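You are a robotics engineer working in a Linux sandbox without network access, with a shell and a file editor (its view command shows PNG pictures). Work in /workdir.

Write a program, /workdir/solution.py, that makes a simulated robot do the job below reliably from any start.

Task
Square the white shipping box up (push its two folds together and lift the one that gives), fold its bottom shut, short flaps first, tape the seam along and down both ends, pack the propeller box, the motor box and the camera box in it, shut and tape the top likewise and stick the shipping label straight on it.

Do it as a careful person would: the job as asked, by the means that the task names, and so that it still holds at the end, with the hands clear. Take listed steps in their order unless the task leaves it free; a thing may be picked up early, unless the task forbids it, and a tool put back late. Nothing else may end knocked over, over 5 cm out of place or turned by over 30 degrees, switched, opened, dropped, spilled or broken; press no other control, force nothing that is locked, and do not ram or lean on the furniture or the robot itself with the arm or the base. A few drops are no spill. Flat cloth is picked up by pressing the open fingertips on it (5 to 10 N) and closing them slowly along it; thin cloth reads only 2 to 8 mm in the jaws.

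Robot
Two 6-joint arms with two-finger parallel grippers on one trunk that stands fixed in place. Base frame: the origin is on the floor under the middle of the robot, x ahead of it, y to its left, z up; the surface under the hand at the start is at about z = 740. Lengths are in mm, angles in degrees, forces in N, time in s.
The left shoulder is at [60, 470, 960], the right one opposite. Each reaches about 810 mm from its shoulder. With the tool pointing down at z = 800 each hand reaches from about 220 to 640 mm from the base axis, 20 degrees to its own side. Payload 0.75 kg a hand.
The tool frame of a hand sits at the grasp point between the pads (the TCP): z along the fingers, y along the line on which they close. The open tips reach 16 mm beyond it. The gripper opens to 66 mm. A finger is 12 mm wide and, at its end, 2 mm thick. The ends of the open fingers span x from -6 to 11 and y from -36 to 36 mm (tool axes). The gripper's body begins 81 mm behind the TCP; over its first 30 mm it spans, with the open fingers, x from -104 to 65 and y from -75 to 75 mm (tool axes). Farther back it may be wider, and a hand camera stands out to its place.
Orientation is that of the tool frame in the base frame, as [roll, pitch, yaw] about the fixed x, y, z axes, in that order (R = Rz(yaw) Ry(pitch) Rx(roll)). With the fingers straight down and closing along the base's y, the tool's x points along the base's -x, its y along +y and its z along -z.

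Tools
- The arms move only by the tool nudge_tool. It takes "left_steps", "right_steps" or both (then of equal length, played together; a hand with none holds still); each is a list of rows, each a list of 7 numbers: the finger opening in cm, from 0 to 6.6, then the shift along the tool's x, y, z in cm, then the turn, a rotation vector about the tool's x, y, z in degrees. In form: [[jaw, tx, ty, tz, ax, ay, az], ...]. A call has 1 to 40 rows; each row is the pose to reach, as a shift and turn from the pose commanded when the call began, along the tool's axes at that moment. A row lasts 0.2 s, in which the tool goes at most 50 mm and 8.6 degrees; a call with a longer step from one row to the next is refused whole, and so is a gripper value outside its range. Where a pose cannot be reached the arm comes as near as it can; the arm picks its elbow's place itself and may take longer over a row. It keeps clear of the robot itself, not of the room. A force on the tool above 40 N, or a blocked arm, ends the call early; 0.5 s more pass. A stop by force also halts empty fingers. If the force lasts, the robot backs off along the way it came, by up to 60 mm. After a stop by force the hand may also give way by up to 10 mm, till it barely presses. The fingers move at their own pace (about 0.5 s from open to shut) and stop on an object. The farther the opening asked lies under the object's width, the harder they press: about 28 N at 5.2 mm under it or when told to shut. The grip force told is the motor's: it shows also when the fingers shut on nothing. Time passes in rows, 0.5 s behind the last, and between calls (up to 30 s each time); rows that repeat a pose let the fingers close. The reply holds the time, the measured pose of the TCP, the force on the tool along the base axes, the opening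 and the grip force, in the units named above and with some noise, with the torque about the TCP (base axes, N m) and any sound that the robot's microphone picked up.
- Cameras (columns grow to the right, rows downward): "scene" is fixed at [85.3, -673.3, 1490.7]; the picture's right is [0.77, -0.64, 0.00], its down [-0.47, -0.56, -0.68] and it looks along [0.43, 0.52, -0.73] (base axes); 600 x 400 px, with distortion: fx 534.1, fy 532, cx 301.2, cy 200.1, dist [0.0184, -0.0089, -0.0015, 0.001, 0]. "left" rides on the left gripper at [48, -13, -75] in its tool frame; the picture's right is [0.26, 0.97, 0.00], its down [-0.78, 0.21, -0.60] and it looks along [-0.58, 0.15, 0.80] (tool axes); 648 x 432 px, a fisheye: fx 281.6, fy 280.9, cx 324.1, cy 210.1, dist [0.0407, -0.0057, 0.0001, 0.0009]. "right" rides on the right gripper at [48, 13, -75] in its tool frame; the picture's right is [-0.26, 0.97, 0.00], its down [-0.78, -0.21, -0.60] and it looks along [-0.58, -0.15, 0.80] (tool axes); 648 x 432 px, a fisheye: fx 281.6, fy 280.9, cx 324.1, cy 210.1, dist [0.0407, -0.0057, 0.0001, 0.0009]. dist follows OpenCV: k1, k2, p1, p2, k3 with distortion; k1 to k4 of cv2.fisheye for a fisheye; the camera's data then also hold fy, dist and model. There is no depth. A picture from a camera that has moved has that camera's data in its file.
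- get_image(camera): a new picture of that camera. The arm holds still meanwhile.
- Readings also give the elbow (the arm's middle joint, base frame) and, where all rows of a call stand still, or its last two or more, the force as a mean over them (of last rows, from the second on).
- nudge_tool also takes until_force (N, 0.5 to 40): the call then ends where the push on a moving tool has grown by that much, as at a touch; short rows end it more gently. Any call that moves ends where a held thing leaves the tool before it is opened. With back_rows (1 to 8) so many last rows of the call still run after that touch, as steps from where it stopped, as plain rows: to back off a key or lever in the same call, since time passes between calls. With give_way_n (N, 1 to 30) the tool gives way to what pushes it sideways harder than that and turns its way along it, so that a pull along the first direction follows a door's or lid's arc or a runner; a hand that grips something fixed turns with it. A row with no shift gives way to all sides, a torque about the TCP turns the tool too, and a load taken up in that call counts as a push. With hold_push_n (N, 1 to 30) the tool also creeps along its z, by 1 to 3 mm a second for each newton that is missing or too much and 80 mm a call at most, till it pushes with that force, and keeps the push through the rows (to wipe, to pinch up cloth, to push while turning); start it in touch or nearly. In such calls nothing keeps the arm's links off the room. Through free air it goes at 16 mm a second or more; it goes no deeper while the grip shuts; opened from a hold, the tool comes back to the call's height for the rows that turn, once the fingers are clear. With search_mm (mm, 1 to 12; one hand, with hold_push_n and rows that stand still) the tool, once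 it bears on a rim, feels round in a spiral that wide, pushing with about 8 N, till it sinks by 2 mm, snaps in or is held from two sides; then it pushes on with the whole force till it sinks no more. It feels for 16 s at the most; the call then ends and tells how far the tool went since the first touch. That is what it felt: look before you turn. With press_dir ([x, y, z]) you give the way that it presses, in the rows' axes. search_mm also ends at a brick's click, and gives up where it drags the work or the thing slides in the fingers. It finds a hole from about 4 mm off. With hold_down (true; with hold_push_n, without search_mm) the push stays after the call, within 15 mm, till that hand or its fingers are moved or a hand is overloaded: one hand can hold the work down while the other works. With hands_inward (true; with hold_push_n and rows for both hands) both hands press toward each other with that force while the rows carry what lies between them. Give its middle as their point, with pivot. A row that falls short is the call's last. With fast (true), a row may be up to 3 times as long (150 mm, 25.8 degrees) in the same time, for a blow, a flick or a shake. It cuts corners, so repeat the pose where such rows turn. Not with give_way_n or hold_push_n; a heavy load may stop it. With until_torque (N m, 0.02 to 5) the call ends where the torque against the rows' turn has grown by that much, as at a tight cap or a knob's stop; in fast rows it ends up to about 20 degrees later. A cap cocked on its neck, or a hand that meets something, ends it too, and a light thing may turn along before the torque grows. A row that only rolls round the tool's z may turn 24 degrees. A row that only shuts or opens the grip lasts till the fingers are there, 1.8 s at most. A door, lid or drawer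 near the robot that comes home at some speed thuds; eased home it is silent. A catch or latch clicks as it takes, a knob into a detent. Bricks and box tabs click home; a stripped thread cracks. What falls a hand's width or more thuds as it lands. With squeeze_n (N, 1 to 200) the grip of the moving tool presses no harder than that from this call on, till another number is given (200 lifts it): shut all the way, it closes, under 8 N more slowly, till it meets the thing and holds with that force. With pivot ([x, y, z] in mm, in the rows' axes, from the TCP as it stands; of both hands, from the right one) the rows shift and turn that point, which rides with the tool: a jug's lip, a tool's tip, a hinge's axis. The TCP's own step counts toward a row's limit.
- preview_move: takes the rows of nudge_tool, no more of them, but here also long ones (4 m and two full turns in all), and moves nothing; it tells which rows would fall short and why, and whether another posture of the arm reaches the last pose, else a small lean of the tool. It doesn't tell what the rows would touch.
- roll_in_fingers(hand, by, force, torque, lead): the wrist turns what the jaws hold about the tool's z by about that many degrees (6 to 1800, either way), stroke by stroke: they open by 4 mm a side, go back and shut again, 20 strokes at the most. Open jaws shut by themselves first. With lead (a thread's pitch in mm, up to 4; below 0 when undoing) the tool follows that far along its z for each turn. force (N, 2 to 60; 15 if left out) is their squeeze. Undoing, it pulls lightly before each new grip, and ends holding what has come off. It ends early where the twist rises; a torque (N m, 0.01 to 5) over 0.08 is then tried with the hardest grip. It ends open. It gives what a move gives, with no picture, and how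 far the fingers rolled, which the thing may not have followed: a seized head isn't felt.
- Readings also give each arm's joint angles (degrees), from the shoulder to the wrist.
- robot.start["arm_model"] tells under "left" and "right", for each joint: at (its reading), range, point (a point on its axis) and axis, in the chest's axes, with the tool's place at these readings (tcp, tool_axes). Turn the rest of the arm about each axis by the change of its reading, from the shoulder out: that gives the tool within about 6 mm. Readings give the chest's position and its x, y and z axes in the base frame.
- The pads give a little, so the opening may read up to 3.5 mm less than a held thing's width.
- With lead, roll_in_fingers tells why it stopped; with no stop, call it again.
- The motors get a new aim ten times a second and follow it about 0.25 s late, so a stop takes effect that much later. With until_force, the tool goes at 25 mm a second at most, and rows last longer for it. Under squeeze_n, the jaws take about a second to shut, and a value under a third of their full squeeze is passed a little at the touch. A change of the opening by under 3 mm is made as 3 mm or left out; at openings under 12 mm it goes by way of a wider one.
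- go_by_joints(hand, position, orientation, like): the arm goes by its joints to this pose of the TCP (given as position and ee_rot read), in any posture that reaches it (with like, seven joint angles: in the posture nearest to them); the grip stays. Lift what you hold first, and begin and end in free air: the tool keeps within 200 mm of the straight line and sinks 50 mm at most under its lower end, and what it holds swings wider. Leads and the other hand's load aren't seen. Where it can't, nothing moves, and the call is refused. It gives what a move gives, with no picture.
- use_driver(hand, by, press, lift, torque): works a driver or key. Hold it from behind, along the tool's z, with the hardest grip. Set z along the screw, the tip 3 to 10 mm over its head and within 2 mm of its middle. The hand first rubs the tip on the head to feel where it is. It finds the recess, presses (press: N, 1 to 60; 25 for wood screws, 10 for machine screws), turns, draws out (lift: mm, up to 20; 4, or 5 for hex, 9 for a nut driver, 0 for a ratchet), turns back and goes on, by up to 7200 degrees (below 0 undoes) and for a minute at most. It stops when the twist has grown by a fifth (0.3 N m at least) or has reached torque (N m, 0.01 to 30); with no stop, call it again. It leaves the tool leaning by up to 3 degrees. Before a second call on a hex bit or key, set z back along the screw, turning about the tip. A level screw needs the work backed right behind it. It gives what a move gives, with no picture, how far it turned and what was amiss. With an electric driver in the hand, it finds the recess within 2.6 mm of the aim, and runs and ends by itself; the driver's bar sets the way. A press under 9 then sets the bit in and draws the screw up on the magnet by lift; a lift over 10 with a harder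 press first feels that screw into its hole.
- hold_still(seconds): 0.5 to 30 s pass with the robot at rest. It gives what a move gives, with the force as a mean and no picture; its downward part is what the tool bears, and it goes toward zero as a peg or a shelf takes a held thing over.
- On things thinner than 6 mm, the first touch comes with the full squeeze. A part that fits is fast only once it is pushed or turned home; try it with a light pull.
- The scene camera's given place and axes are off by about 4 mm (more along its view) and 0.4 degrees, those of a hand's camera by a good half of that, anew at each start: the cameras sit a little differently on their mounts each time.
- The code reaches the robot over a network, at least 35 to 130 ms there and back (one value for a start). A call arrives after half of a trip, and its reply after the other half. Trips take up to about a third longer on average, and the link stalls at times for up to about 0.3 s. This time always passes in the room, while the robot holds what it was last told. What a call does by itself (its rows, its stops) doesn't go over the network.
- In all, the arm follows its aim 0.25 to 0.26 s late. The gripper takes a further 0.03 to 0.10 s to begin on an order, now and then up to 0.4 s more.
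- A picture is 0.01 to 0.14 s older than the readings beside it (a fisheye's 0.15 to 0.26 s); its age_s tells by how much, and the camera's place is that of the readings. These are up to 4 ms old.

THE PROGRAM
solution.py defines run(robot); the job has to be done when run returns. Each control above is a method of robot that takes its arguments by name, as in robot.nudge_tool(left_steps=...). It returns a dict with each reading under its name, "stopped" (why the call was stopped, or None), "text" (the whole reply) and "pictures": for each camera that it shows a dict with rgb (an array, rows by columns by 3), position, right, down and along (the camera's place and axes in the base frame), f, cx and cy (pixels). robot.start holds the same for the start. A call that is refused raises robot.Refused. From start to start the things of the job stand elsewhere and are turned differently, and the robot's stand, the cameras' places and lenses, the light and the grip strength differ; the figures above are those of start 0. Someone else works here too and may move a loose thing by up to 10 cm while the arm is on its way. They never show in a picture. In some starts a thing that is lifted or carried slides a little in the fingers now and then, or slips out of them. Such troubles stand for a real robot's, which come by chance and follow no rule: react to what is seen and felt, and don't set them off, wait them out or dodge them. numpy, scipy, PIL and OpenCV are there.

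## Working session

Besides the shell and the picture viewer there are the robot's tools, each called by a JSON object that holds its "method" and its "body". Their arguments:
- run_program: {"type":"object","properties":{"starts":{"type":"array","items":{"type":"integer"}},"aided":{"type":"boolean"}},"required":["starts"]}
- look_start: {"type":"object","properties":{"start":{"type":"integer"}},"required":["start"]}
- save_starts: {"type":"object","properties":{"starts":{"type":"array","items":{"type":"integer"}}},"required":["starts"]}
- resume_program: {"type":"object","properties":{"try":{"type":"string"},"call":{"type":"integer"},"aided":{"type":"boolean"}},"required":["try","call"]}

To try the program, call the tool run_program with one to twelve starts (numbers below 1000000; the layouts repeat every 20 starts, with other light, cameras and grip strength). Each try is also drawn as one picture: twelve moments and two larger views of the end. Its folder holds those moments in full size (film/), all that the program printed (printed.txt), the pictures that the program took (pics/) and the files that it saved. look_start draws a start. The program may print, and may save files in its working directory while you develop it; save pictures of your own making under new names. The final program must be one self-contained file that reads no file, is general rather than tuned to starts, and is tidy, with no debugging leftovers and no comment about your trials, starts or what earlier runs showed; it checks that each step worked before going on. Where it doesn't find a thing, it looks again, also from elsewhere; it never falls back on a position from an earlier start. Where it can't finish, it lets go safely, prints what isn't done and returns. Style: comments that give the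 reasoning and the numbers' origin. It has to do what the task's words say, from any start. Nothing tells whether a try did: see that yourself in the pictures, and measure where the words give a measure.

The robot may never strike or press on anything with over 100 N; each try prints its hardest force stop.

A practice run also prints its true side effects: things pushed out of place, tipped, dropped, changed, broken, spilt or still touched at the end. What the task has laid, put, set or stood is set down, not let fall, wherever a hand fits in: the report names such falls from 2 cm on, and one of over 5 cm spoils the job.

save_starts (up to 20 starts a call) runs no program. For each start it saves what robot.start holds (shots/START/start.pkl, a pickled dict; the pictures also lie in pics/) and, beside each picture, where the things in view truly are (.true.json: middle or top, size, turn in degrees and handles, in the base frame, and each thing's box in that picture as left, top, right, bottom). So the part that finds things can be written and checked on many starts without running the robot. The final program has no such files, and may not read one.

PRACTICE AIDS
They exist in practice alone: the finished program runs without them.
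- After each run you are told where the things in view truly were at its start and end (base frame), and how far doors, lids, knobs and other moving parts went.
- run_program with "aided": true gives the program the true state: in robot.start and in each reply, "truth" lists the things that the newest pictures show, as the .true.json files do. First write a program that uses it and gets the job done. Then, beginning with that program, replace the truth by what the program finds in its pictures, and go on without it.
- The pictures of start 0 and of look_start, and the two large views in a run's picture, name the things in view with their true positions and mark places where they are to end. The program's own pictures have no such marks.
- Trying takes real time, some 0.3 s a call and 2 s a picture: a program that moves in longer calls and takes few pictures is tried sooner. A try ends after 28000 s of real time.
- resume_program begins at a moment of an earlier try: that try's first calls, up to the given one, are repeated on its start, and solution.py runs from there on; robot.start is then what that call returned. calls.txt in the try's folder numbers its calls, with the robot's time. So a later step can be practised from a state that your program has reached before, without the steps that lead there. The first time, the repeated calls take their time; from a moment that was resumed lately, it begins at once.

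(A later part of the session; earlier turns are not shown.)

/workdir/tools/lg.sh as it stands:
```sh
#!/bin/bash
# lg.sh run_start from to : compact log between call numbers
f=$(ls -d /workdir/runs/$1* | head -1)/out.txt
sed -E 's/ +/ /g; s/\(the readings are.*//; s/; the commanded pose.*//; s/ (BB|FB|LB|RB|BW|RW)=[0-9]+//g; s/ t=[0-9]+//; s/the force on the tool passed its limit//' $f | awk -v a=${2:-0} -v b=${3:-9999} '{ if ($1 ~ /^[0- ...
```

{"method": "run_program", "body": {"starts": [130,131,132,133,134,135,136,137,138,139], "aided": true}}

```text
start 130: the program ran to its end; ended at 1608 s after 900 calls; force stops 1, the hardest at 40 N; side effects: none; picture: runs/172_start130/film.png
truly, at the start (base frame, mm): white shipping box middle [383.0, -180.0, 742.0], turned -90.0 degrees; propeller box middle [393.0, 55.0, 755.0], turned -88.0 degrees; white shipping box inside top [338.0, -180.0, 818.0], turned -90.0 degrees; motor box middle [300.0, 5.0, 760.0], turned -86.0 degrees; camera box middle [284.0, 125.0, 757.0], turned -41.0 degrees; shipping label middle [515.0, 85.0, 815.0], turned -90.0 degrees; white shipping box back wall middle [383.0, -330.0, 751.0], turned to 178.0 degrees (shut 90.0, open 0.0); white shipping box left wall middle [383.0, -145.0, 748.0], turned to 2.0 degrees (shut 90.0, open 0.0); white shipping box back top flap middle [472.0, -330.0, 751.0], turned to 0.0 degrees (shut 90.0, open 0.0); white shipping box back bottom flap middle [294.0, -330.0, 751.0], turned to 0.0 degrees (shut 90.0, open 0.0); white shipping box right wall middle [383.0, -365.0, 744.0], turned to 2.0 degrees (shut 90.0, open 0.0); white shipping box front top flap middle [472.0, -180.0, 742.0], turned to 0.0 degrees (shut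 90.0, open 0.0); white shipping box front bottom flap middle [294.0, -180.0, 742.0], turned to 0.0 degrees (shut 90.0, open 0.0); white shipping box left top flap middle [468.0, -145.0, 748.0], turned to 0.0 degrees (shut 90.0, open 0.0); white shipping box left bottom flap middle [298.0, -145.0, 748.0], turned to 0.0 degrees (shut 90.0, open 0.0); white shipping box right top flap middle [468.0, -365.0, 744.0], turned to -0.0 degrees (shut 90.0, open 0.0)
truly, at the end (base frame, mm): white shipping box middle [348.0, -150.0, 792.0], turned 138.0 degrees; shipping label middle [423.0, -67.0, 845.0], turned -130.0 degrees; nose camera middle [282.0, 480.0, 750.0], turned -90.0 degrees; green clip-in battery middle [380.0, 447.0, 754.0], turned -90.0 degrees; blue tape gun middle [419.0, -565.0, 769.0], turned 11.0 degrees; purple flight controller middle [280.0, 550.0, 745.0], turned -90.0 degrees; top plate middle [383.0, 540.0, 747.0], turned -90.0 degrees; speed controller deck middle [325.0, 660.0, 752.0], turned -90.0 degrees; white shipping box front top flap middle [374.0, -122.0, 843.0], turned to 90.1 degrees (shut 90.0, open 0.0); red trainer propeller middle [531.0, 500.0, 750.0], turned 0.0 degrees; white shipping box left top flap middle [452.0, -142.0, 839.0], turned to 89.9 degrees (shut 90.0, open 0.0)
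truly, parts that move: white shipping box back wall turns from 90 (shut) to 0 (open) degrees: 178 at the start, 49.5 to 178 on the way, 91.7 at the end; white shipping box left wall turns from 90 (shut) to 0 (open) degrees: 2 at the start, 2 to 130.5 on the way, 88.3 at the end; white shipping box back top flap turns from 90 (shut) to 0 (open) degrees: 0 at the start, -64.7 to 90.3 on the way, 90.2 at the end; white shipping box back bottom flap turns from 90 (shut) to 0 (open) degrees: 0 at the start, -0.9 to 90.4 on the way, 90 at the end; white shipping box right wall turns from 90 (shut) to 0 (open) degrees: 2 at the start, 2 to 130.5 on the way, 88.3 at the end; white shipping box front top flap turns from 90 (shut) to 0 (open) degrees: 0 at the start, -66.5 to 90.3 on the way, 90.1 at the end; white shipping box front bottom flap turns from 90 (shut) to 0 (open) degrees: 0 at the start, -0.9 to 90.4 on the way, 90 at the end; white shipping box left top flap turns from 90 (shut) to 0 (open) degrees: 0 at the start, 0 to 144.7 on the way, 89.9 at the end
While trying to tape the bottom: the tape gun has left the fingers.
While trying to tape the top: the tape does not stick to the box's end.
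While trying to tape the top: the tape gun seems to have been moved.
While trying to lay the tape gun ready: no room to turn the tape gun over.
The box is packed, taped and labelled.

start 131: the program ran to its end; ended at 1285 s after 774 calls; force stops 0; side effects: none; picture: runs/172_start131/film.png
truly, at the start (base frame, mm): white shipping box middle [385.0, -73.0, 742.0], turned -92.0 degrees; propeller box middle [470.0, 112.0, 755.0], turned -1.0 degrees; white shipping box inside top [340.0, -72.0, 818.0], turned -92.0 degrees; motor box middle [461.0, 289.0, 760.0], turned -112.0 degrees; camera box middle [367.0, 239.0, 757.0], turned 75.0 degrees; shipping label middle [556.0, 244.0, 815.0], turned -102.0 degrees; white shipping box front bottom flap middle [296.0, -70.0, 742.0], turned to 0.0 degrees (shut 90.0, open 0.0); white shipping box left bottom flap middle [301.0, -35.0, 748.0], turned to 0.0 degrees (shut 90.0, open 0.0); white shipping box left wall middle [386.0, -38.0, 748.0], turned to 2.0 degrees (shut 90.0, open 0.0); white shipping box back bottom flap middle [289.0, -219.0, 751.0], turned to 0.0 degrees (shut 90.0, open 0.0); white shipping box back wall middle [378.0, -223.0, 751.0], turned to 178.0 degrees (shut 90.0, open 0.0); white shipping box front top flap middle [473.0, -77.0, 742.0], turned to 0.0 degrees (shut 90.0, open 0.0); white shipping box left top flap middle [471.0, -42.0, 748.0], turned to 0.0 degrees (shut 90.0, open 0.0); white shipping box back top flap middle [467.0, -227.0, 751.0], turned to 0.0 degrees (shut 90.0, open 0.0); label feeder middle [582.0, 239.0, 777.0], turned -102.0 degrees; green clip-in battery middle [430.0, 547.0, 754.0], turned -90.0 degrees
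truly, at the end (base frame, mm): white shipping box middle [340.0, -158.0, 793.0], turned 138.0 degrees; shipping label middle [414.0, -78.0, 845.0], turned -132.0 degrees; nose camera middle [331.0, 580.0, 750.0], turned -90.0 degrees; green clip-in battery middle [430.0, 547.0, 754.0], turned -90.0 degrees; white shipping box front top flap middle [366.0, -129.0, 843.0], turned to 90.2 degrees (shut 90.0, open 0.0); purple flight controller middle [330.0, 650.0, 745.0], turned -90.0 degrees; blue tape gun middle [542.0, -452.0, 769.0], turned 3.0 degrees; white shipping box left top flap middle [443.0, -149.0, 839.0], turned to 90.6 degrees (shut 90.0, open 0.0)
truly, parts that move: white shipping box front bottom flap turns from 90 (shut) to 0 (open) degrees: 0 at the start, -1.5 to 90.3 on the way, 90 at the end; white shipping box left bottom flap turns from 90 (shut) to 0 (open) degrees: 0 at the start, -0.2 to 153.3 on the way, 89.7 at the end; white shipping box left wall turns from 90 (shut) to 0 (open) degrees: 2 at the start, 2 to 131.3 on the way, 87.4 at the end; white shipping box back bottom flap turns from 90 (shut) to 0 (open) degrees: 0 at the start, -1.6 to 90.4 on the way, 90 at the end; white shipping box back wall turns from 90 (shut) to 0 (open) degrees: 178 at the start, 48.7 to 178 on the way, 92.6 at the end; white shipping box front top flap turns from 90 (shut) to 0 (open) degrees: 0 at the start, -67.1 to 90.4 on the way, 90.2 at the end; white shipping box left top flap turns from 90 (shut) to 0 (open) degrees: 0 at the start, -0.1 to 153.9 on the way, 90.6 at the end; white shipping box back top flap turns from 90 (shut) to 0 (open) degrees: 0 at the start, -62.9 to 90.3 on the way, 90.2 at the end
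While trying to pack the camera box: the camera box seems to have been moved.
While trying to fold the top's short flaps: the shipping box seems to have been moved.
The box is packed, taped and labelled.

start 132: the program ran to its end; ended at 1322 s after 784 calls; force stops 0; side effects: none; picture: runs/172_start132/film.png
truly, at the start (base frame, mm): white shipping box middle [426.0, -162.0, 742.0], turned -102.0 degrees; propeller box middle [340.0, 55.0, 755.0], turned -86.0 degrees; white shipping box inside top [382.0, -153.0, 818.0], turned -102.0 degrees; motor box middle [247.0, -7.0, 760.0], turned 165.0 degrees; camera box middle [247.0, 118.0, 757.0], turned -103.0 degrees; shipping label middle [432.0, 171.0, 815.0], turned -105.0 degrees; label feeder middle [458.0, 164.0, 777.0], turned -105.0 degrees; white shipping box back wall middle [395.0, -309.0, 751.0], turned to 178.0 degrees (shut 90.0, open 0.0); white shipping box back bottom flap middle [308.0, -291.0, 751.0], turned to 0.0 degrees (shut 90.0, open 0.0); white shipping box back top flap middle [482.0, -327.0, 751.0], turned to 0.0 degrees (shut 90.0, open 0.0); white shipping box left wall middle [433.0, -128.0, 748.0], turned to 2.0 degrees (shut 90.0, open 0.0); white shipping box right wall middle [388.0, -344.0, 744.0], turned to 2.0 degrees (shut 90.0, open 0.0); white shipping box front bottom flap middle [339.0, -144.0, 742.0], turned to 0.0 degrees (shut 90.0, open 0.0); white shipping box front top flap middle [513.0, -181.0, 742.0], turned to 0.0 degrees (shut 90.0, open 0.0); white shipping box left bottom flap middle [350.0, -111.0, 748.0], turned to 0.0 degrees (shut 90.0, open 0.0); white shipping box left top flap middle [516.0, -146.0, 748.0], turned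 to 0.0 degrees (shut 90.0, open 0.0)
truly, at the end (base frame, mm): white shipping box middle [321.0, -155.0, 793.0], turned 126.0 degrees; shipping label middle [408.0, -88.0, 845.0], turned -144.0 degrees; green clip-in battery middle [330.0, 447.0, 754.0], turned -90.0 degrees; nose camera middle [231.0, 480.0, 750.0], turned -90.0 degrees; blue tape gun middle [415.0, -562.0, 769.0], turned 4.0 degrees; purple flight controller middle [230.0, 550.0, 745.0], turned -90.0 degrees; top plate middle [333.0, 540.0, 747.0], turned -90.0 degrees; red trainer propeller middle [481.0, 500.0, 750.0], turned 0.0 degrees; white shipping box left top flap middle [423.0, -168.0, 838.0], turned to 91.7 degrees (shut 90.0, open 0.0); white shipping box front top flap middle [352.0, -132.0, 843.0], turned to 90.2 degrees (shut 90.0, open 0.0); speed controller deck middle [275.0, 660.0, 752.0], turned -90.0 degrees; white shipping box left wall middle [447.0, -197.0, 792.0], turned to 87.4 degrees (shut 90.0, open 0.0); label feeder middle [458.0, 164.0, 777.0], turned -105.0 degrees
truly, parts that move: white shipping box back wall turns from 90 (shut) to 0 (open) degrees: 178 at the start, 48.9 to 178 on the way, 92.6 at the end; white shipping box back bottom flap turns from 90 (shut) to 0 (open) degrees: 0 at the start, -1.5 to 90.4 on the way, 90 at the end; white shipping box back top flap turns from 90 (shut) to 0 (open) degrees: 0 at the start, -63.8 to 90.4 on the way, 90.1 at the end; white shipping box left wall turns from 90 (shut) to 0 (open) degrees: 2 at the start, 2 to 131.1 on the way, 87.4 at the end; white shipping box right wall turns from 90 (shut) to 0 (open) degrees: 2 at the start, 2 to 131.1 on the way, 87.4 at the end; white shipping box front bottom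 flap turns from 90 (shut) to 0 (open) degrees: 0 at the start, -1.4 to 90.5 on the way, 90.1 at the end; white shipping box front top flap turns from 90 (shut) to 0 (open) degrees: 0 at the start, -69.3 to 90.4 on the way, 90.2 at the end; white shipping box left bottom flap turns from 90 (shut) to 0 (open) degrees: 0 at the start, -1.5 to 154.4 on the way, 89.7 at the end
The box is packed, taped and labelled.

start 133: the program ran to its end; ended at 1485 s after 841 calls; force stops 2, the hardest at 42 N; side effects: none; picture: runs/172_start133/film.png
truly, at the start (base frame, mm): white shipping box middle [433.0, -180.0, 742.0], turned -90.0 degrees; propeller box middle [443.0, 55.0, 755.0], turned -88.0 degrees; white shipping box inside top [388.0, -180.0, 818.0], turned -90.0 degrees; motor box middle [368.0, 25.0, 760.0], turned -45.0 degrees; camera box middle [364.0, 189.0, 757.0], turned 174.0 degrees; shipping label middle [565.0, 85.0, 815.0], turned -90.0 degrees; white shipping box left wall middle [433.0, -145.0, 748.0], turned to 2.0 degrees (shut 90.0, open 0.0); white shipping box back wall middle [433.0, -330.0, 751.0], turned to 178.0 degrees (shut 90.0, open 0.0); white shipping box front top flap middle [522.0, -180.0, 742.0], turned to 0.0 degrees (shut 90.0, open 0.0); white shipping box left top flap middle [518.0, -145.0, 748.0], turned to 0.0 degrees (shut 90.0, open 0.0); white shipping box front bottom flap middle [344.0, -180.0, 742.0], turned to 0.0 degrees (shut 90.0, open 0.0); white shipping box left bottom flap middle [348.0, -145.0, 748.0], turned to 0.0 degrees (shut 90.0, open 0.0); white shipping box back top flap middle [522.0, -330.0, 751.0], turned to 0.0 degrees (shut 90.0, open 0.0); white shipping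 box back bottom flap middle [344.0, -330.0, 751.0], turned to 0.0 degrees (shut 90.0, open 0.0); white shipping box right wall middle [433.0, -365.0, 744.0], turned to 2.0 degrees (shut 90.0, open 0.0); white shipping box right top flap middle [518.0, -365.0, 744.0], turned to -0.0 degrees (shut 90.0, open 0.0)
truly, at the end (base frame, mm): white shipping box middle [329.0, -167.0, 792.0], turned 137.0 degrees; shipping label middle [405.0, -84.0, 845.0], turned -129.0 degrees; nose camera middle [332.0, 480.0, 750.0], turned -90.0 degrees; purple flight controller middle [330.0, 550.0, 745.0], turned -90.0 degrees; green clip-in battery middle [430.0, 447.0, 754.0], turned -90.0 degrees; blue tape gun middle [468.0, -567.0, 769.0], turned 11.0 degrees; top plate middle [433.0, 540.0, 747.0], turned -90.0 degrees; white shipping box front top flap middle [355.0, -139.0, 843.0], turned to 90.2 degrees (shut 90.0, open 0.0); white shipping box left top flap middle [432.0, -159.0, 839.0], turned to 90.5 degrees (shut 90.0, open 0.0); speed controller deck middle [375.0, 660.0, 752.0], turned -90.0 degrees
truly, parts that move: white shipping box left wall turns from 90 (shut) to 0 (open) degrees: 2 at the start, 2 to 130.8 on the way, 87.5 at the end; white shipping box back wall turns from 90 (shut) to 0 (open) degrees: 178 at the start, 49.2 to 178 on the way, 92.5 at the end; white shipping box front top flap turns from 90 (shut) to 0 (open) degrees: 0 at the start, -66.6 to 90.3 on the way, 90.2 at the end; white shipping box left top flap turns from 90 (shut) to 0 (open) degrees: 0 at the start, 0 to 152.6 on the way, 90.5 at the end; white shipping box front bottom flap turns from 90 (shut) to 0 (open) degrees: 0 at the start, -0.9 to 90.5 on the way, 90.1 at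 the end; white shipping box left bottom flap turns from 90 (shut) to 0 (open) degrees: 0 at the start, -0.8 to 154.4 on the way, 89.7 at the end; white shipping box back top flap turns from 90 (shut) to 0 (open) degrees: 0 at the start, -63.1 to 90.3 on the way, 90.2 at the end; white shipping box back bottom flap turns from 90 (shut) to 0 (open) degrees: 0 at the start, -1.6 to 90.5 on the way, 90 at the end
While trying to tape the bottom: the tape gun has left the fingers.
While trying to lay the tape gun ready: the tape gun is not in the fingers.
While trying to lay the tape gun ready: stopped in row 26 (right hand): the force on the tool passed its limit
The box is packed, taped and labelled.

start 134: the program ran to its end; ended at 1299 s after 763 calls; force stops 0; side effects: none; picture: runs/172_start134/film.png
truly, at the start (base frame, mm): white shipping box middle [430.0, -138.0, 742.0], turned -109.0 degrees; propeller box middle [443.0, 187.0, 755.0], turned -87.0 degrees; white shipping box inside top [388.0, -123.0, 818.0], turned -109.0 degrees; motor box middle [370.0, 142.0, 760.0], turned -103.0 degrees; camera box middle [352.0, 234.0, 757.0], turned -54.0 degrees; shipping label middle [584.0, 155.0, 815.0], turned -101.0 degrees; white shipping box back wall middle [381.0, -280.0, 751.0], turned to 178.0 degrees (shut 90.0, open 0.0); white shipping box back bottom flap middle [297.0, -250.0, 751.0], turned to 0.0 degrees (shut 90.0, open 0.0); white shipping box front bottom flap middle [347.0, -109.0, 742.0], turned to 0.0 degrees (shut 90.0, open 0.0); white shipping box left wall middle [442.0, -105.0, 748.0], turned to 2.0 degrees (shut 90.0, open 0.0); white shipping box left bottom flap middle [362.0, -77.0, 748.0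], turned to 0.0 degrees (shut 90.0, open 0.0); white shipping box back top flap middle [465.0, -309.0, 751.0], turned to 0.0 degrees (shut 90.0, open 0.0); white shipping box front top flap middle [514.0, -168.0, 742.0], turned to 0.0 degrees (shut 90.0, open 0.0); white shipping box left top flap middle [522.0, -133.0, 748.0], turned to 0.0 degrees (shut 90.0, open 0.0); label feeder middle [609.0, 150.0, 777.0], turned -101.0 degrees; leaflet middle [759.0, -183.0, 873.0], turned -91.0 degrees
truly, at the end (base frame, mm): white shipping box middle [336.0, -165.0, 793.0], turned 137.0 degrees; shipping label middle [410.0, -86.0, 845.0], turned -132.0 degrees; nose camera middle [332.0, 580.0, 750.0], turned -90.0 degrees; blue tape gun middle [484.0, -513.0, 769.0], turned -4.0 degrees; green clip-in battery middle [430.0, 547.0, 754.0], turned -90.0 degrees; white shipping box front top flap middle [362.0, -137.0, 843.0], turned to 90.2 degrees (shut 90.0, open 0.0); purple flight controller middle [330.0, 650.0, 745.0], turned -90.0 degrees; white shipping box left top flap middle [438.0, -158.0, 839.0], turned to 89.9 degrees (shut 90.0, open 0.0)
truly, parts that move: white shipping box back wall turns from 90 (shut) to 0 (open) degrees: 178 at the start, 48.9 to 178 on the way, 92.6 at the end; white shipping box back bottom flap turns from 90 (shut) to 0 (open) degrees: 0 at the start, -1.5 to 90.5 on the way, 90 at the end; white shipping box front bottom flap turns from 90 (shut) to 0 (open) degrees: 0 at the start, -1.5 to 90.5 on the way, 90 at the end; white shipping box left wall turns from 90 (shut) to 0 (open) degrees: 2 at the start, 2 to 131.1 on the way, 87.4 at the end; white shipping box left bottom flap turns from 90 (shut) to 0 (open) degrees: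 0 at the start, -0.2 to 154.8 on the way, 89.7 at the end; white shipping box back top flap turns from 90 (shut) to 0 (open) degrees: 0 at the start, -64 to 90.3 on the way, 90.2 at the end; white shipping box front top flap turns from 90 (shut) to 0 (open) degrees: 0 at the start, -65.1 to 90.3 on the way, 90.2 at the end; white shipping box left top flap turns from 90 (shut) to 0 (open) degrees: 0 at the start, -1.3 to 153.2 on the way, 89.9 at the end
The box is packed, taped and labelled.

start 135: the program ran to its end; ended at 1266 s after 714 calls; force stops 0; side effects: none; picture: runs/172_start135/film.png
truly, at the start (base frame, mm): white shipping box middle [363.0, -177.0, 742.0], turned -84.0 degrees; propeller box middle [348.0, 50.0, 755.0], turned -148.0 degrees; white shipping box inside top [318.0, -181.0, 818.0], turned -84.0 degrees; motor box middle [378.0, 251.0, 760.0], turned 81.0 degrees; camera box middle [276.0, 218.0, 757.0], turned 157.0 degrees; shipping label middle [519.0, 150.0, 815.0], turned -69.0 degrees; white shipping box left wall middle [359.0, -142.0, 748.0], turned to 2.0 degrees (shut 90.0, open 0.0); white shipping box left bottom flap middle [275.0, -150.0, 748.0], turned to 0.0 degrees (shut 90.0, open 0.0); white shipping box left top flap middle [444.0, -134.0, 748.0], turned to 0.0 degrees (shut 90.0, open 0.0); white shipping box front bottom flap middle [274.0, -186.0, 742.0], turned to 0.0 degrees (shut 90.0, open 0.0); white shipping box front top flap middle [451.0, -168.0, 742.0], turned to 0.0 degrees (shut 90.0, open 0.0); white shipping box back wall middle [377.0, -326.0, 751.0], turned to 178.0 degrees (shut 90.0, open 0.0); white shipping box back bottom flap middle [289.0, -335.0,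 751.0], turned to 0.0 degrees (shut 90.0, open 0.0); white shipping box back top flap middle [466.0, -317.0, 751.0], turned to 0.0 degrees (shut 90.0, open 0.0); label feeder middle [543.0, 159.0, 777.0], turned -69.0 degrees; leaflet middle [702.0, -156.0, 873.0], turned -85.0 degrees
truly, at the end (base frame, mm): white shipping box middle [310.0, -163.0, 793.0], turned 138.0 degrees; shipping label middle [383.0, -78.0, 845.0], turned -132.0 degrees; nose camera middle [282.0, 530.0, 750.0], turned -90.0 degrees; green clip-in battery middle [380.0, 497.0, 754.0], turned -90.0 degrees; purple flight controller middle [280.0, 600.0, 745.0], turned -90.0 degrees; blue tape gun middle [494.0, -487.0, 769.0], turned 5.0 degrees; top plate middle [383.0, 590.0, 747.0], turned -90.0 degrees; white shipping box front top flap middle [336.0, -134.0, 843.0], turned to 90.2 degrees (shut 90.0, open 0.0); white shipping box left top flap middle [413.0, -154.0, 839.0], turned to 90.9 degrees (shut 90.0, open 0.0); white shipping box left wall middle [443.0, -178.0, 792.0], turned to 87.4 degrees (shut 90.0, open 0.0); red trainer propeller middle [531.0, 550.0, 750.0], turned 0.0 degrees
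truly, parts that move: white shipping box left wall turns from 90 (shut) to 0 (open) degrees: 2 at the start, 2 to 131.3 on the way, 87.4 at the end; white shipping box left bottom flap turns from 90 (shut) to 0 (open) degrees: 0 at the start, -0.6 to 153.6 on the way, 89.7 at the end; white shipping box left top flap turns from 90 (shut) to 0 (open) degrees: 0 at the start, -0.1 to 153.9 on the way, 90.9 at the end; white shipping box front bottom flap turns from 90 (shut) to 0 (open) degrees: 0 at the start, -1.5 to 90.3 on the way, 90 at the end; white shipping box front top flap turns from 90 (shut) to 0 (open) degrees: 0 at the start, -65.8 to 90.4 on the way, 90.2 at the end; white shipping box back wall turns from 90 (shut) to 0 (open) degrees: 178 at the start, 48.7 to 178 on the way, 92.6 at the end; white shipping box back bottom flap turns from 90 (shut) to 0 (open) degrees: 0 at the start, -1.8 to 90.4 on the way, 90 at the end; white shipping box back top flap turns from 90 (shut) to 0 (open) degrees: 0 at the start, -64.6 to 90.3 on the way, 90.2 at the end
The box is packed, taped and labelled.

start 136: the program ran to its end; ended at 1376 s after 788 calls; force stops 0; side effects: none; picture: runs/172_start136/film.png
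truly, at the start (base frame, mm): white shipping box middle [268.0, -134.0, 742.0], turned -84.0 degrees; propeller box middle [319.0, 203.0, 755.0], turned 20.0 degrees; white shipping box inside top [224.0, -139.0, 818.0], turned -84.0 degrees; motor box middle [366.0, 48.0, 760.0], turned -63.0 degrees; camera box middle [246.0, 84.0, 757.0], turned -117.0 degrees; shipping label middle [539.0, 61.0, 815.0], turned -104.0 degrees; white shipping box left top flap middle [349.0, -91.0, 748.0], turned to 0.0 degrees (shut 90.0, open 0.0); white shipping box left wall middle [265.0, -100.0, 748.0], turned to 2.0 degrees (shut 90.0, open 0.0); white shipping box front top flap middle [356.0, -126.0, 742.0], turned to 0.0 degrees (shut 90.0, open 0.0); white shipping box back top flap middle [371.0, -275.0, 751.0], turned to 0.0 degrees (shut 90.0, open 0.0); white shipping box back wall middle [282.0, -284.0, 751.0], turned to 178.0 degrees (shut 90.0, open 0.0); white shipping box left bottom flap middle [180.0, -108.0, 748.0], turned to 0.0 degrees (shut 90.0, open 0.0); white shipping box front bottom flap middle [180.0, -143.0, 742.0], turned to 0.0 degrees (shut 90.0, open 0.0); white shipping box right top flap middle [370.0, -310.0, 744.0], turned to -0.0 degrees (shut 90.0, open 0.0); white shipping box right wall middle [286.0, -319.0, 744.0], turned to 2.0 degrees (shut 90.0, open 0.0); white shipping box back bottom flap middle [194.0, -292.0, 751.0], turned to 0.0 degrees (shut 90.0, open 0.0)
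truly, at the end (base frame, mm): white shipping box middle [322.0, -160.0, 793.0], turned 126.0 degrees; shipping label middle [409.0, -93.0, 845.0], turned -144.0 degrees; green clip-in battery middle [330.0, 447.0, 754.0], turned -90.0 degrees; nose camera middle [231.0, 480.0, 750.0], turned -90.0 degrees; blue tape gun middle [365.0, -606.0, 769.0], turned 4.0 degrees; purple flight controller middle [230.0, 550.0, 745.0], turned -90.0 degrees; top plate middle [333.0, 540.0, 747.0], turned -90.0 degrees; red trainer propeller middle [481.0, 500.0, 750.0], turned 0.0 degrees; white shipping box left top flap middle [425.0, -173.0, 839.0], turned to 89.8 degrees (shut 90.0, open 0.0); white shipping box front top flap middle [353.0, -137.0, 843.0], turned to 90.1 degrees (shut 90.0, open 0.0); speed controller deck middle [275.0, 660.0, 752.0], turned -90.0 degrees; white shipping box left wall middle [449.0, -203.0, 792.0], turned to 88.4 degrees (shut 90.0, open 0.0)
truly, parts that move: white shipping box left top flap turns from 90 (shut) to 0 (open) degrees: 0 at the start, -0.8 to 153.7 on the way, 89.8 at the end; white shipping box left wall turns from 90 (shut) to 0 (open) degrees: 2 at the start, 2 to 131.9 on the way, 88.4 at the end; white shipping box front top flap turns from 90 (shut) to 0 (open) degrees: 0 at the start, -66.8 to 90.3 on the way, 90.1 at the end; white shipping box back top flap turns from 90 (shut) to 0 (open) degrees: 0 at the start, -64.9 to 90.3 on the way, 90.1 at the end; white shipping box back wall turns from 90 (shut) to 0 (open) degrees: 178 at the start, 48.1 to 178 on the way, 91.6 at the end; white shipping box left bottom flap turns from 90 (shut) to 0 (open) degrees: 0 at the start, -1.8 to 153.1 on the way, 89.7 at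 the end; white shipping box front bottom flap turns from 90 (shut) to 0 (open) degrees: 0 at the start, -0.3 to 90.4 on the way, 90 at the end; white shipping box right top flap turns from 90 (shut) to 0 (open) degrees: -0 at the start, -1.2 to 151.9 on the way, 89.8 at the end
The box is packed, taped and labelled.

start 137: the program ran to its end; ended at 1357 s after 799 calls; force stops 0; side effects: none; picture: runs/172_start137/film.png
truly, at the start (base frame, mm): white shipping box middle [424.0, -123.0, 742.0], turned -94.0 degrees; propeller box middle [468.0, 99.0, 755.0], turned -77.0 degrees; white shipping box inside top [379.0, -120.0, 818.0], turned -94.0 degrees; motor box middle [343.0, 87.0, 760.0], turned 97.0 degrees; camera box middle [447.0, 239.0, 757.0], turned 53.0 degrees; shipping label middle [559.0, 136.0, 815.0], turned -85.0 degrees; white shipping box back bottom flap middle [326.0, -267.0, 751.0], turned to 0.0 degrees (shut 90.0, open 0.0); white shipping box back wall middle [415.0, -273.0, 751.0], turned to 178.0 degrees (shut 90.0, open 0.0); white shipping box front bottom flap middle [335.0, -117.0, 742.0], turned to 0.0 degrees (shut 90.0, open 0.0); white shipping box left bottom flap middle [341.0, -83.0, 748.0], turned to 0.0 degrees (shut 90.0, open 0.0); white shipping box left wall middle [426.0, -88.0, 748.0], turned to 2.0 degrees (shut 90.0, open 0.0); white shipping box right bottom flap middle [328.0, -302.0, 744.0], turned to -0.0 degrees (shut 90.0, open 0.0); white shipping box right wall middle [412.0, -308.0, 744.0], turned to 2.0 degrees (shut 90.0, open 0.0); white shipping box back top flap middle [503.0, -278.0, 751.0], turned to 0.0 degrees (shut 90.0, open 0.0); white shipping box front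 top flap middle [513.0, -129.0, 742.0], turned to 0.0 degrees (shut 90.0, open 0.0); white shipping box left top flap middle [511.0, -93.0, 748.0], turned to 0.0 degrees (shut 90.0, open 0.0)
truly, at the end (base frame, mm): white shipping box middle [336.0, -166.0, 793.0], turned 139.0 degrees; shipping label middle [410.0, -85.0, 845.0], turned -130.0 degrees; nose camera middle [332.0, 530.0, 750.0], turned -90.0 degrees; blue tape gun middle [458.0, -495.0, 769.0], turned 11.0 degrees; green clip-in battery middle [430.0, 497.0, 754.0], turned -90.0 degrees; purple flight controller middle [330.0, 600.0, 745.0], turned -90.0 degrees; white shipping box front top flap middle [361.0, -137.0, 843.0], turned to 90.2 degrees (shut 90.0, open 0.0); top plate middle [433.0, 590.0, 747.0], turned -90.0 degrees; white shipping box left top flap middle [440.0, -156.0, 839.0], turned to 89.9 degrees (shut 90.0, open 0.0)
truly, parts that move: white shipping box back bottom flap turns from 90 (shut) to 0 (open) degrees: 0 at the start, -1.5 to 90.3 on the way, 90 at the end; white shipping box back wall turns from 90 (shut) to 0 (open) degrees: 178 at the start, 49.8 to 178 on the way, 91.9 at the end; white shipping box front bottom flap turns from 90 (shut) to 0 (open) degrees: 0 at the start, -1.5 to 90.3 on the way, 90 at the end; white shipping box left bottom flap turns from 90 (shut) to 0 (open) degrees: 0 at the start, -0.2 to 153.4 on the way, 89.7 at the end; white shipping box left wall turns from 90 (shut) to 0 (open) degrees: 2 at the start, 2 to 130.2 on the way, 88.1 at the end; white shipping box right bottom flap turns from 90 (shut) to 0 (open) degrees: -0 at the start, -1.1 to 153.3 on the way, 89.7 at the end; white shipping box right wall turns from 90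 (shut) to 0 (open) degrees: 2 at the start, 2 to 130.2 on the way, 88.1 at the end; white shipping box back top flap turns from 90 (shut) to 0 (open) degrees: 0 at the start, -62.7 to 90.3 on the way, 90.2 at the end
While trying to open the flat box: the motor box has left the fingers.
While trying to pack the propeller box: the propeller box has left the fingers.
The box is packed, taped and labelled.

start 138: the program ran to its end; ended at 1315 s after 761 calls; force stops 0; side effects: none; picture: runs/172_start138/film.png
truly, at the start (base frame, mm): white shipping box middle [329.0, -228.0, 742.0], turned -108.0 degrees; propeller box middle [343.0, -44.0, 755.0], turned 21.0 degrees; white shipping box inside top [287.0, -214.0, 818.0], turned -108.0 degrees; motor box middle [221.0, -29.0, 760.0], turned 99.0 degrees; camera box middle [371.0, 141.0, 757.0], turned 17.0 degrees; shipping label middle [495.0, 66.0, 815.0], turned -55.0 degrees; label feeder middle [516.0, 81.0, 777.0], turned -55.0 degrees; white shipping box left wall middle [340.0, -195.0, 748.0], turned to 2.0 degrees (shut 90.0, open 0.0); white shipping box left top flap middle [421.0, -221.0, 748.0], turned to 0.0 degrees (shut 90.0, open 0.0); white shipping box front top flap middle [414.0, -255.0, 742.0], turned to 0.0 degrees (shut 90.0, open 0.0); white shipping box left bottom flap middle [259.0, -168.0, 748.0], turned to 0.0 degrees (shut 90.0, open 0.0); white shipping box front bottom flap middle [245.0, -201.0, 742.0], turned to 0.0 degrees (shut 90.0, open 0.0); white shipping box back wall middle [283.0, -371.0, 751.0], turned to 178.0 degrees (shut 90.0, open 0.0); white shipping box back top flap middle [368.0, -398.0, 751.0], turned to 0.0 degrees (shut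 90.0, open 0.0); white shipping box back bottom flap middle [199.0, -343.0, 751.0], turned to 0.0 degrees (shut 90.0, open 0.0); leaflet middle [666.0, -277.0, 873.0], turned -104.0 degrees
truly, at the end (base frame, mm): white shipping box middle [350.0, -208.0, 793.0], turned 127.0 degrees; shipping label middle [435.0, -139.0, 845.0], turned -143.0 degrees; green clip-in battery middle [330.0, 447.0, 754.0], turned -90.0 degrees; nose camera middle [232.0, 480.0, 750.0], turned -90.0 degrees; purple flight controller middle [230.0, 550.0, 745.0], turned -90.0 degrees; top plate middle [333.0, 540.0, 747.0], turned -90.0 degrees; blue tape gun middle [432.0, -586.0, 769.0], turned 0.0 degrees; white shipping box front top flap middle [380.0, -185.0, 843.0], turned to 90.1 degrees (shut 90.0, open 0.0); white shipping box left top flap middle [453.0, -219.0, 839.0], turned to 89.8 degrees (shut 90.0, open 0.0); red trainer propeller middle [481.0, 500.0, 750.0], turned 0.0 degrees; white shipping box left wall middle [477.0, -249.0, 793.0], turned to 88.4 degrees (shut 90.0, open 0.0); speed controller deck middle [275.0, 660.0, 752.0], turned -90.0 degrees; white shipping box back top flap middle [440.0, -135.0, 843.0], turned to 90.1 degrees (shut 90.0, open 0.0)
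truly, parts that move: white shipping box left wall turns from 90 (shut) to 0 (open) degrees: 2 at the start, 2 to 131.8 on the way, 88.4 at the end; white shipping box left top flap turns from 90 (shut) to 0 (open) degrees: 0 at the start, -0.2 to 154 on the way, 89.8 at the end; white shipping box front top flap turns from 90 (shut) to 0 (open) degrees: 0 at the start, -66.6 to 90.3 on the way, 90.1 at the end; white shipping box left bottom flap turns from 90 (shut) to 0 (open) degrees: 0 at the start, -1.7 to 154.3 on the way, 89.7 at the end; white shipping box front bottom flap turns from 90 (shut) to 0 (open) degrees: 0 at the start, -1.5 to 90.5 on the way, 90.2 at the end; white shipping box back wall turns from 90 (shut) to 0 (open) degrees: 178 at the start, 48.2 to 178 on the way, 91.6 at the end; white shipping box back top flap turns from 90 (shut) to 0 (open) degrees: 0 at the start, -66.5 to 90.3 on the way, 90.1 at the end; white shipping box back bottom flap turns from 90 (shut) to 0 (open) degrees: 0 at the start, -1.5 to 90.6 on the way, 90 at the end
The box is packed, taped and labelled.

start 139: the program ran to its end; ended at 1746 s after 1050 calls; force stops 0; side effects: none; picture: runs/172_start139/film.png
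truly, at the start (base frame, mm): white shipping box middle [488.0, -227.0, 742.0], turned -82.0 degrees; propeller box middle [526.0, 59.0, 755.0], turned 62.0 degrees; white shipping box inside top [444.0, -234.0, 818.0], turned -82.0 degrees; motor box middle [366.0, -2.0, 760.0], turned -138.0 degrees; camera box middle [384.0, 172.0, 757.0], turned 84.0 degrees; shipping label middle [635.0, 107.0, 815.0], turned -82.0 degrees; white shipping box back bottom flap middle [422.0, -389.0, 751.0], turned to 0.0 degrees (shut 90.0, open 0.0); white shipping box back wall middle [510.0, -376.0, 751.0], turned to 178.0 degrees (shut 90.0, open 0.0); white shipping box front bottom flap middle [401.0, -240.0, 742.0], turned to 0.0 degrees (shut 90.0, open 0.0); white shipping box right bottom flap middle [431.0, -423.0, 744.0], turned to -0.0 degrees (shut 90.0, open 0.0); white shipping box right wall middle [515.0, -411.0, 744.0], turned to 2.0 degrees (shut 90.0, open 0.0); white shipping box left bottom flap middle [399.0, -205.0, 748.0], turned to 0.0 degrees (shut 90.0, open 0.0); white shipping box left wall middle [483.0, -193.0, 748.0], turned to 2.0 degrees (shut 90.0, open 0.0); white shipping box back top flap middle [598.0, -363.0, 751.0], turned to 0.0 degrees (shut 90.0, open 0.0); white shipping box front top flap middle [576.0, -215.0, 742.0], turned to 0.0 degrees (shut 90.0, open 0.0); white shipping box right top flap middle [599.0, -398.0, 744.0], turned to -0.0 degrees (shut 90.0, open 0.0)
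truly, at the end (base frame, mm): white shipping box middle [367.0, -107.0, 793.0], turned 135.0 degrees; shipping label middle [443.0, -26.0, 845.0], turned -133.0 degrees; nose camera middle [381.0, 480.0, 750.0], turned -90.0 degrees; purple flight controller middle [380.0, 550.0, 745.0], turned -90.0 degrees; green clip-in battery middle [480.0, 447.0, 754.0], turned -90.0 degrees; blue tape gun middle [528.0, -584.0, 769.0], turned 29.0 degrees; top plate middle [483.0, 540.0, 747.0], turned -90.0 degrees
truly, parts that move: white shipping box back bottom flap turns from 90 (shut) to 0 (open) degrees: 0 at the start, -1.3 to 90.6 on the way, 90 at the end; white shipping box back wall turns from 90 (shut) to 0 (open) degrees: 178 at the start, 48.5 to 178 on the way, 92.6 at the end; white shipping box front bottom flap turns from 90 (shut) to 0 (open) degrees: 0 at the start, 0 to 90.7 on the way, 90 at the end; white shipping box right bottom flap turns from 90 (shut) to 0 (open) degrees: -0 at the start, -0 to 162.9 on the way, 89.7 at the end; white shipping box right wall turns from 90 (shut) to 0 (open) degrees: 2 at the start, 2 to 131.5 on the way, 87.4 at the end; white shipping box left bottom flap turns from 90 (shut) to 0 (open) degrees: 0 at the start, -0.6 to 159.1 on the way, 89.7 at the end; white shipping box left wall turns from 90 (shut) to 0 (open) degrees: 2 at the start, 2 to 131.5 on the way, 87.4 at the end; white shipping box back top flap turns from 90 (shut) to 0 (open) degrees: 0 at the start, -65.5 to 90.4 on the way, 90.1 at the end
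While trying to lay the tape gun ready: the tape gun has left the fingers.
While trying to open the flat box: the motor box seems to have been moved.
While trying to fold the bottom's long flaps: no room to fold the shipping box.
The box is packed, taped and labelled.
```

```bash
cd /workdir; W=170 tools/lg.sh 172_start130 | awk '/tape the top/{f=1} f' | head -70
```

```text
STEP 611 tape the top cpu=99
 611 pick tape g room 8 ()
 624 tape shippi room 16 (66, 25)
 635 hold tape gun plate[29. 0. 0.] [ 563.5 -245. 934.5] 133.7 met 0.03 | off [-16.5 -47. 57.5] yaw 89.0 tilt 106 moved [ 1.5 0. -0.8] [ 0. -0.4 0. ]
 647 hold tape gun plate[29. 0. 0.] [ 538.2 -224.8 969.6] 150.1 met 0.05 | off [-28.8 -39.8 58.6] yaw 62.0 tilt 106 moved [ 1.5 0. -0.8] [ 0. -0.4 0. ]
 653 hold tape gun plate[29. 0. 0.] [ 537.8 -225.2 969.4] 150.9 met 0.04 | off [-28.2 -40.2 59.4] yaw 62.0 tilt 106 moved [ 1.5 0. -0.8] [ 0. -0.4 0. ]
 659 hold tape gun plate[29. 0. 0.] [ 538.3 -225.9 970.2] 150.6 met 0.03 | off [-28.7 -39.9 60.2] yaw 62.0 tilt 106 moved [ 1.5 0. -0.8] [ 0. -0.4 0. ]
PRINT While trying to tape the top: the tape does not stick to the box's end.
 662 put tape g room 9 ()
 663 hold tape gun plate[29. 0. 0.] [ 519.5 -253.9 1092.7] 164.3 met 0.04 | off [-27.5 -38.9 61.7] yaw 60.0 tilt 106 moved [0. 0. 0.] [0. 0. 0.]
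 665 hold tape gun plate[29. 0. 0.] [ 526.7 -520.3 930.8] 52.9 met 0.01 | off [-25.3 -30.3 59.8] yaw 52.0 tilt 52 moved [0. 0. 0.] [0. 0. 0.]
 share (5, 2, 8) 54 0.07
 677 look on bottom [394.7 -92.1 46.8 92.1] fl [86. 86. 51. 52.] met 0.81 | off [-1.8 -1. 0.2] yaw 137.0 tilt 90 BT=53 FT=53 LT=88 LW=88 RT=90
STEP 677 tape the top cpu=103
 677 pick tape g room 11 ()
PRINT While trying to tape the top: the tape gun seems to have been moved.
 688 look on bottom [394.9 -92.2 46.8 92.2] fl [86. 86. 51. 52.] met 0.81 | off [-1.6 -1. 0.2] yaw 137.0 tilt 90 BT=53 FT=53 LT=88 LW=88 RT=90
 693 look tape gun [ 568.2 -457.9 769. ] 56.3 met 0.80 | off [-5.8 -1.9 0. ] yaw 56.0 tilt 0
STEP 693 lay the tape gun ready cpu=108
PRINT While trying to lay the tape gun ready: no room to turn the tape gun over.
 698 look on bottom [394.7 -92.1 46.8 92.1] fl [86. 86. 51. 52.] met 0.82 | off [-1.7 -1. 0.2] yaw 137.0 tilt 90 BT=53 FT=53 LT=88 LW=88 RT=90
 703 look tape gun [ 568.7 -457.3 769. ] 56.3 met 0.77 | off [-5.3 -1.3 0. ] yaw 56.0 tilt 0
STEP 703 lay the tape gun ready cpu=109
 703 pick tape g room -5 ()
 pick room -5
 -5 right things [ 561. -500. 813.] 50 [ 687. -372. 795.]
 75 right q2 [ 561. -500. 773.] [ -3. 43. 80. 0. 55. -62.]
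 716 put tape g room 84 ()
 719 hold tape gun plate[29. 0. 0.] [ 397.8 -700.4 833.7] 20.1 met 0.75 | off [-4.2 -1.4 -1.3] yaw 20.0 tilt 9 moved [ 0. 0. -1.] [ 0. -10.2 0. ]
 732 look tape gun [ 400.5 -700.3 769. ] 19.8 met 0.74 | off [-4.5 -0.3 0. ] yaw 19.0 tilt 0
STEP 732 tape the top cpu=110
 732 pick tape g room 28 ()
 745 tape shippi room 16 (66, 25)
 heard 761:rip 763:rip, rip, rip 767:rip 768:rip 771:rip, rip, rip, rip 772:rip 778:rip 780:rip, snap, rip 784:snap
 785 put tape g room 24 ()
 786 hold tape gun plate[29. 0. 0.] [ 289.8 7.2 1095.4] -43.5 met 0.80 | off [ 0.8 -2.8 -0.6] yaw -43.0 tilt 90 moved [-4.2 0. -3.8] [ 0. -0.2 0. ]
 800 look on bottom [396. -93.5 46.8 92.1] fl [90. 90. 91. 91.] met 0.77 | off [-1.5 -0.3 0.2] yaw 137.0 tilt 90 BT=90 FT=90 LT=90 LW=88 RT=90
 tape ############### ############### ##################################### facing 0.67 -0.47
STEP 810 stick the label on cpu=114
 810 peel label room 11 ()
 821 stick shippi room 24 (0,)
 share (5, 2, 8) 54 0.74
 869 look on bottom [396.2 -92.5 47.4 92. ] fl [90. 90. 91. 90.] met 0.76 | off [-1.9 -0.8 0.2] yaw 138.0 tilt 90 BT=90 FT=90 LT=90 LW=88 RT=90
 share (5, 2, 8) 18 0.00
STEP 869 put the tape gun back cpu=116
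 869 pick tape g room 83 ()
 881 put tape g room 73 ()
 898 look tape gun [ 416.2 -565.3 769. ] 11.6 met 0.71 | off [-2.8 -0.3 0. ] yaw 11.0 tilt 0
PRINT The box is packed, taped and labelled.
END 900 cpu=117
```

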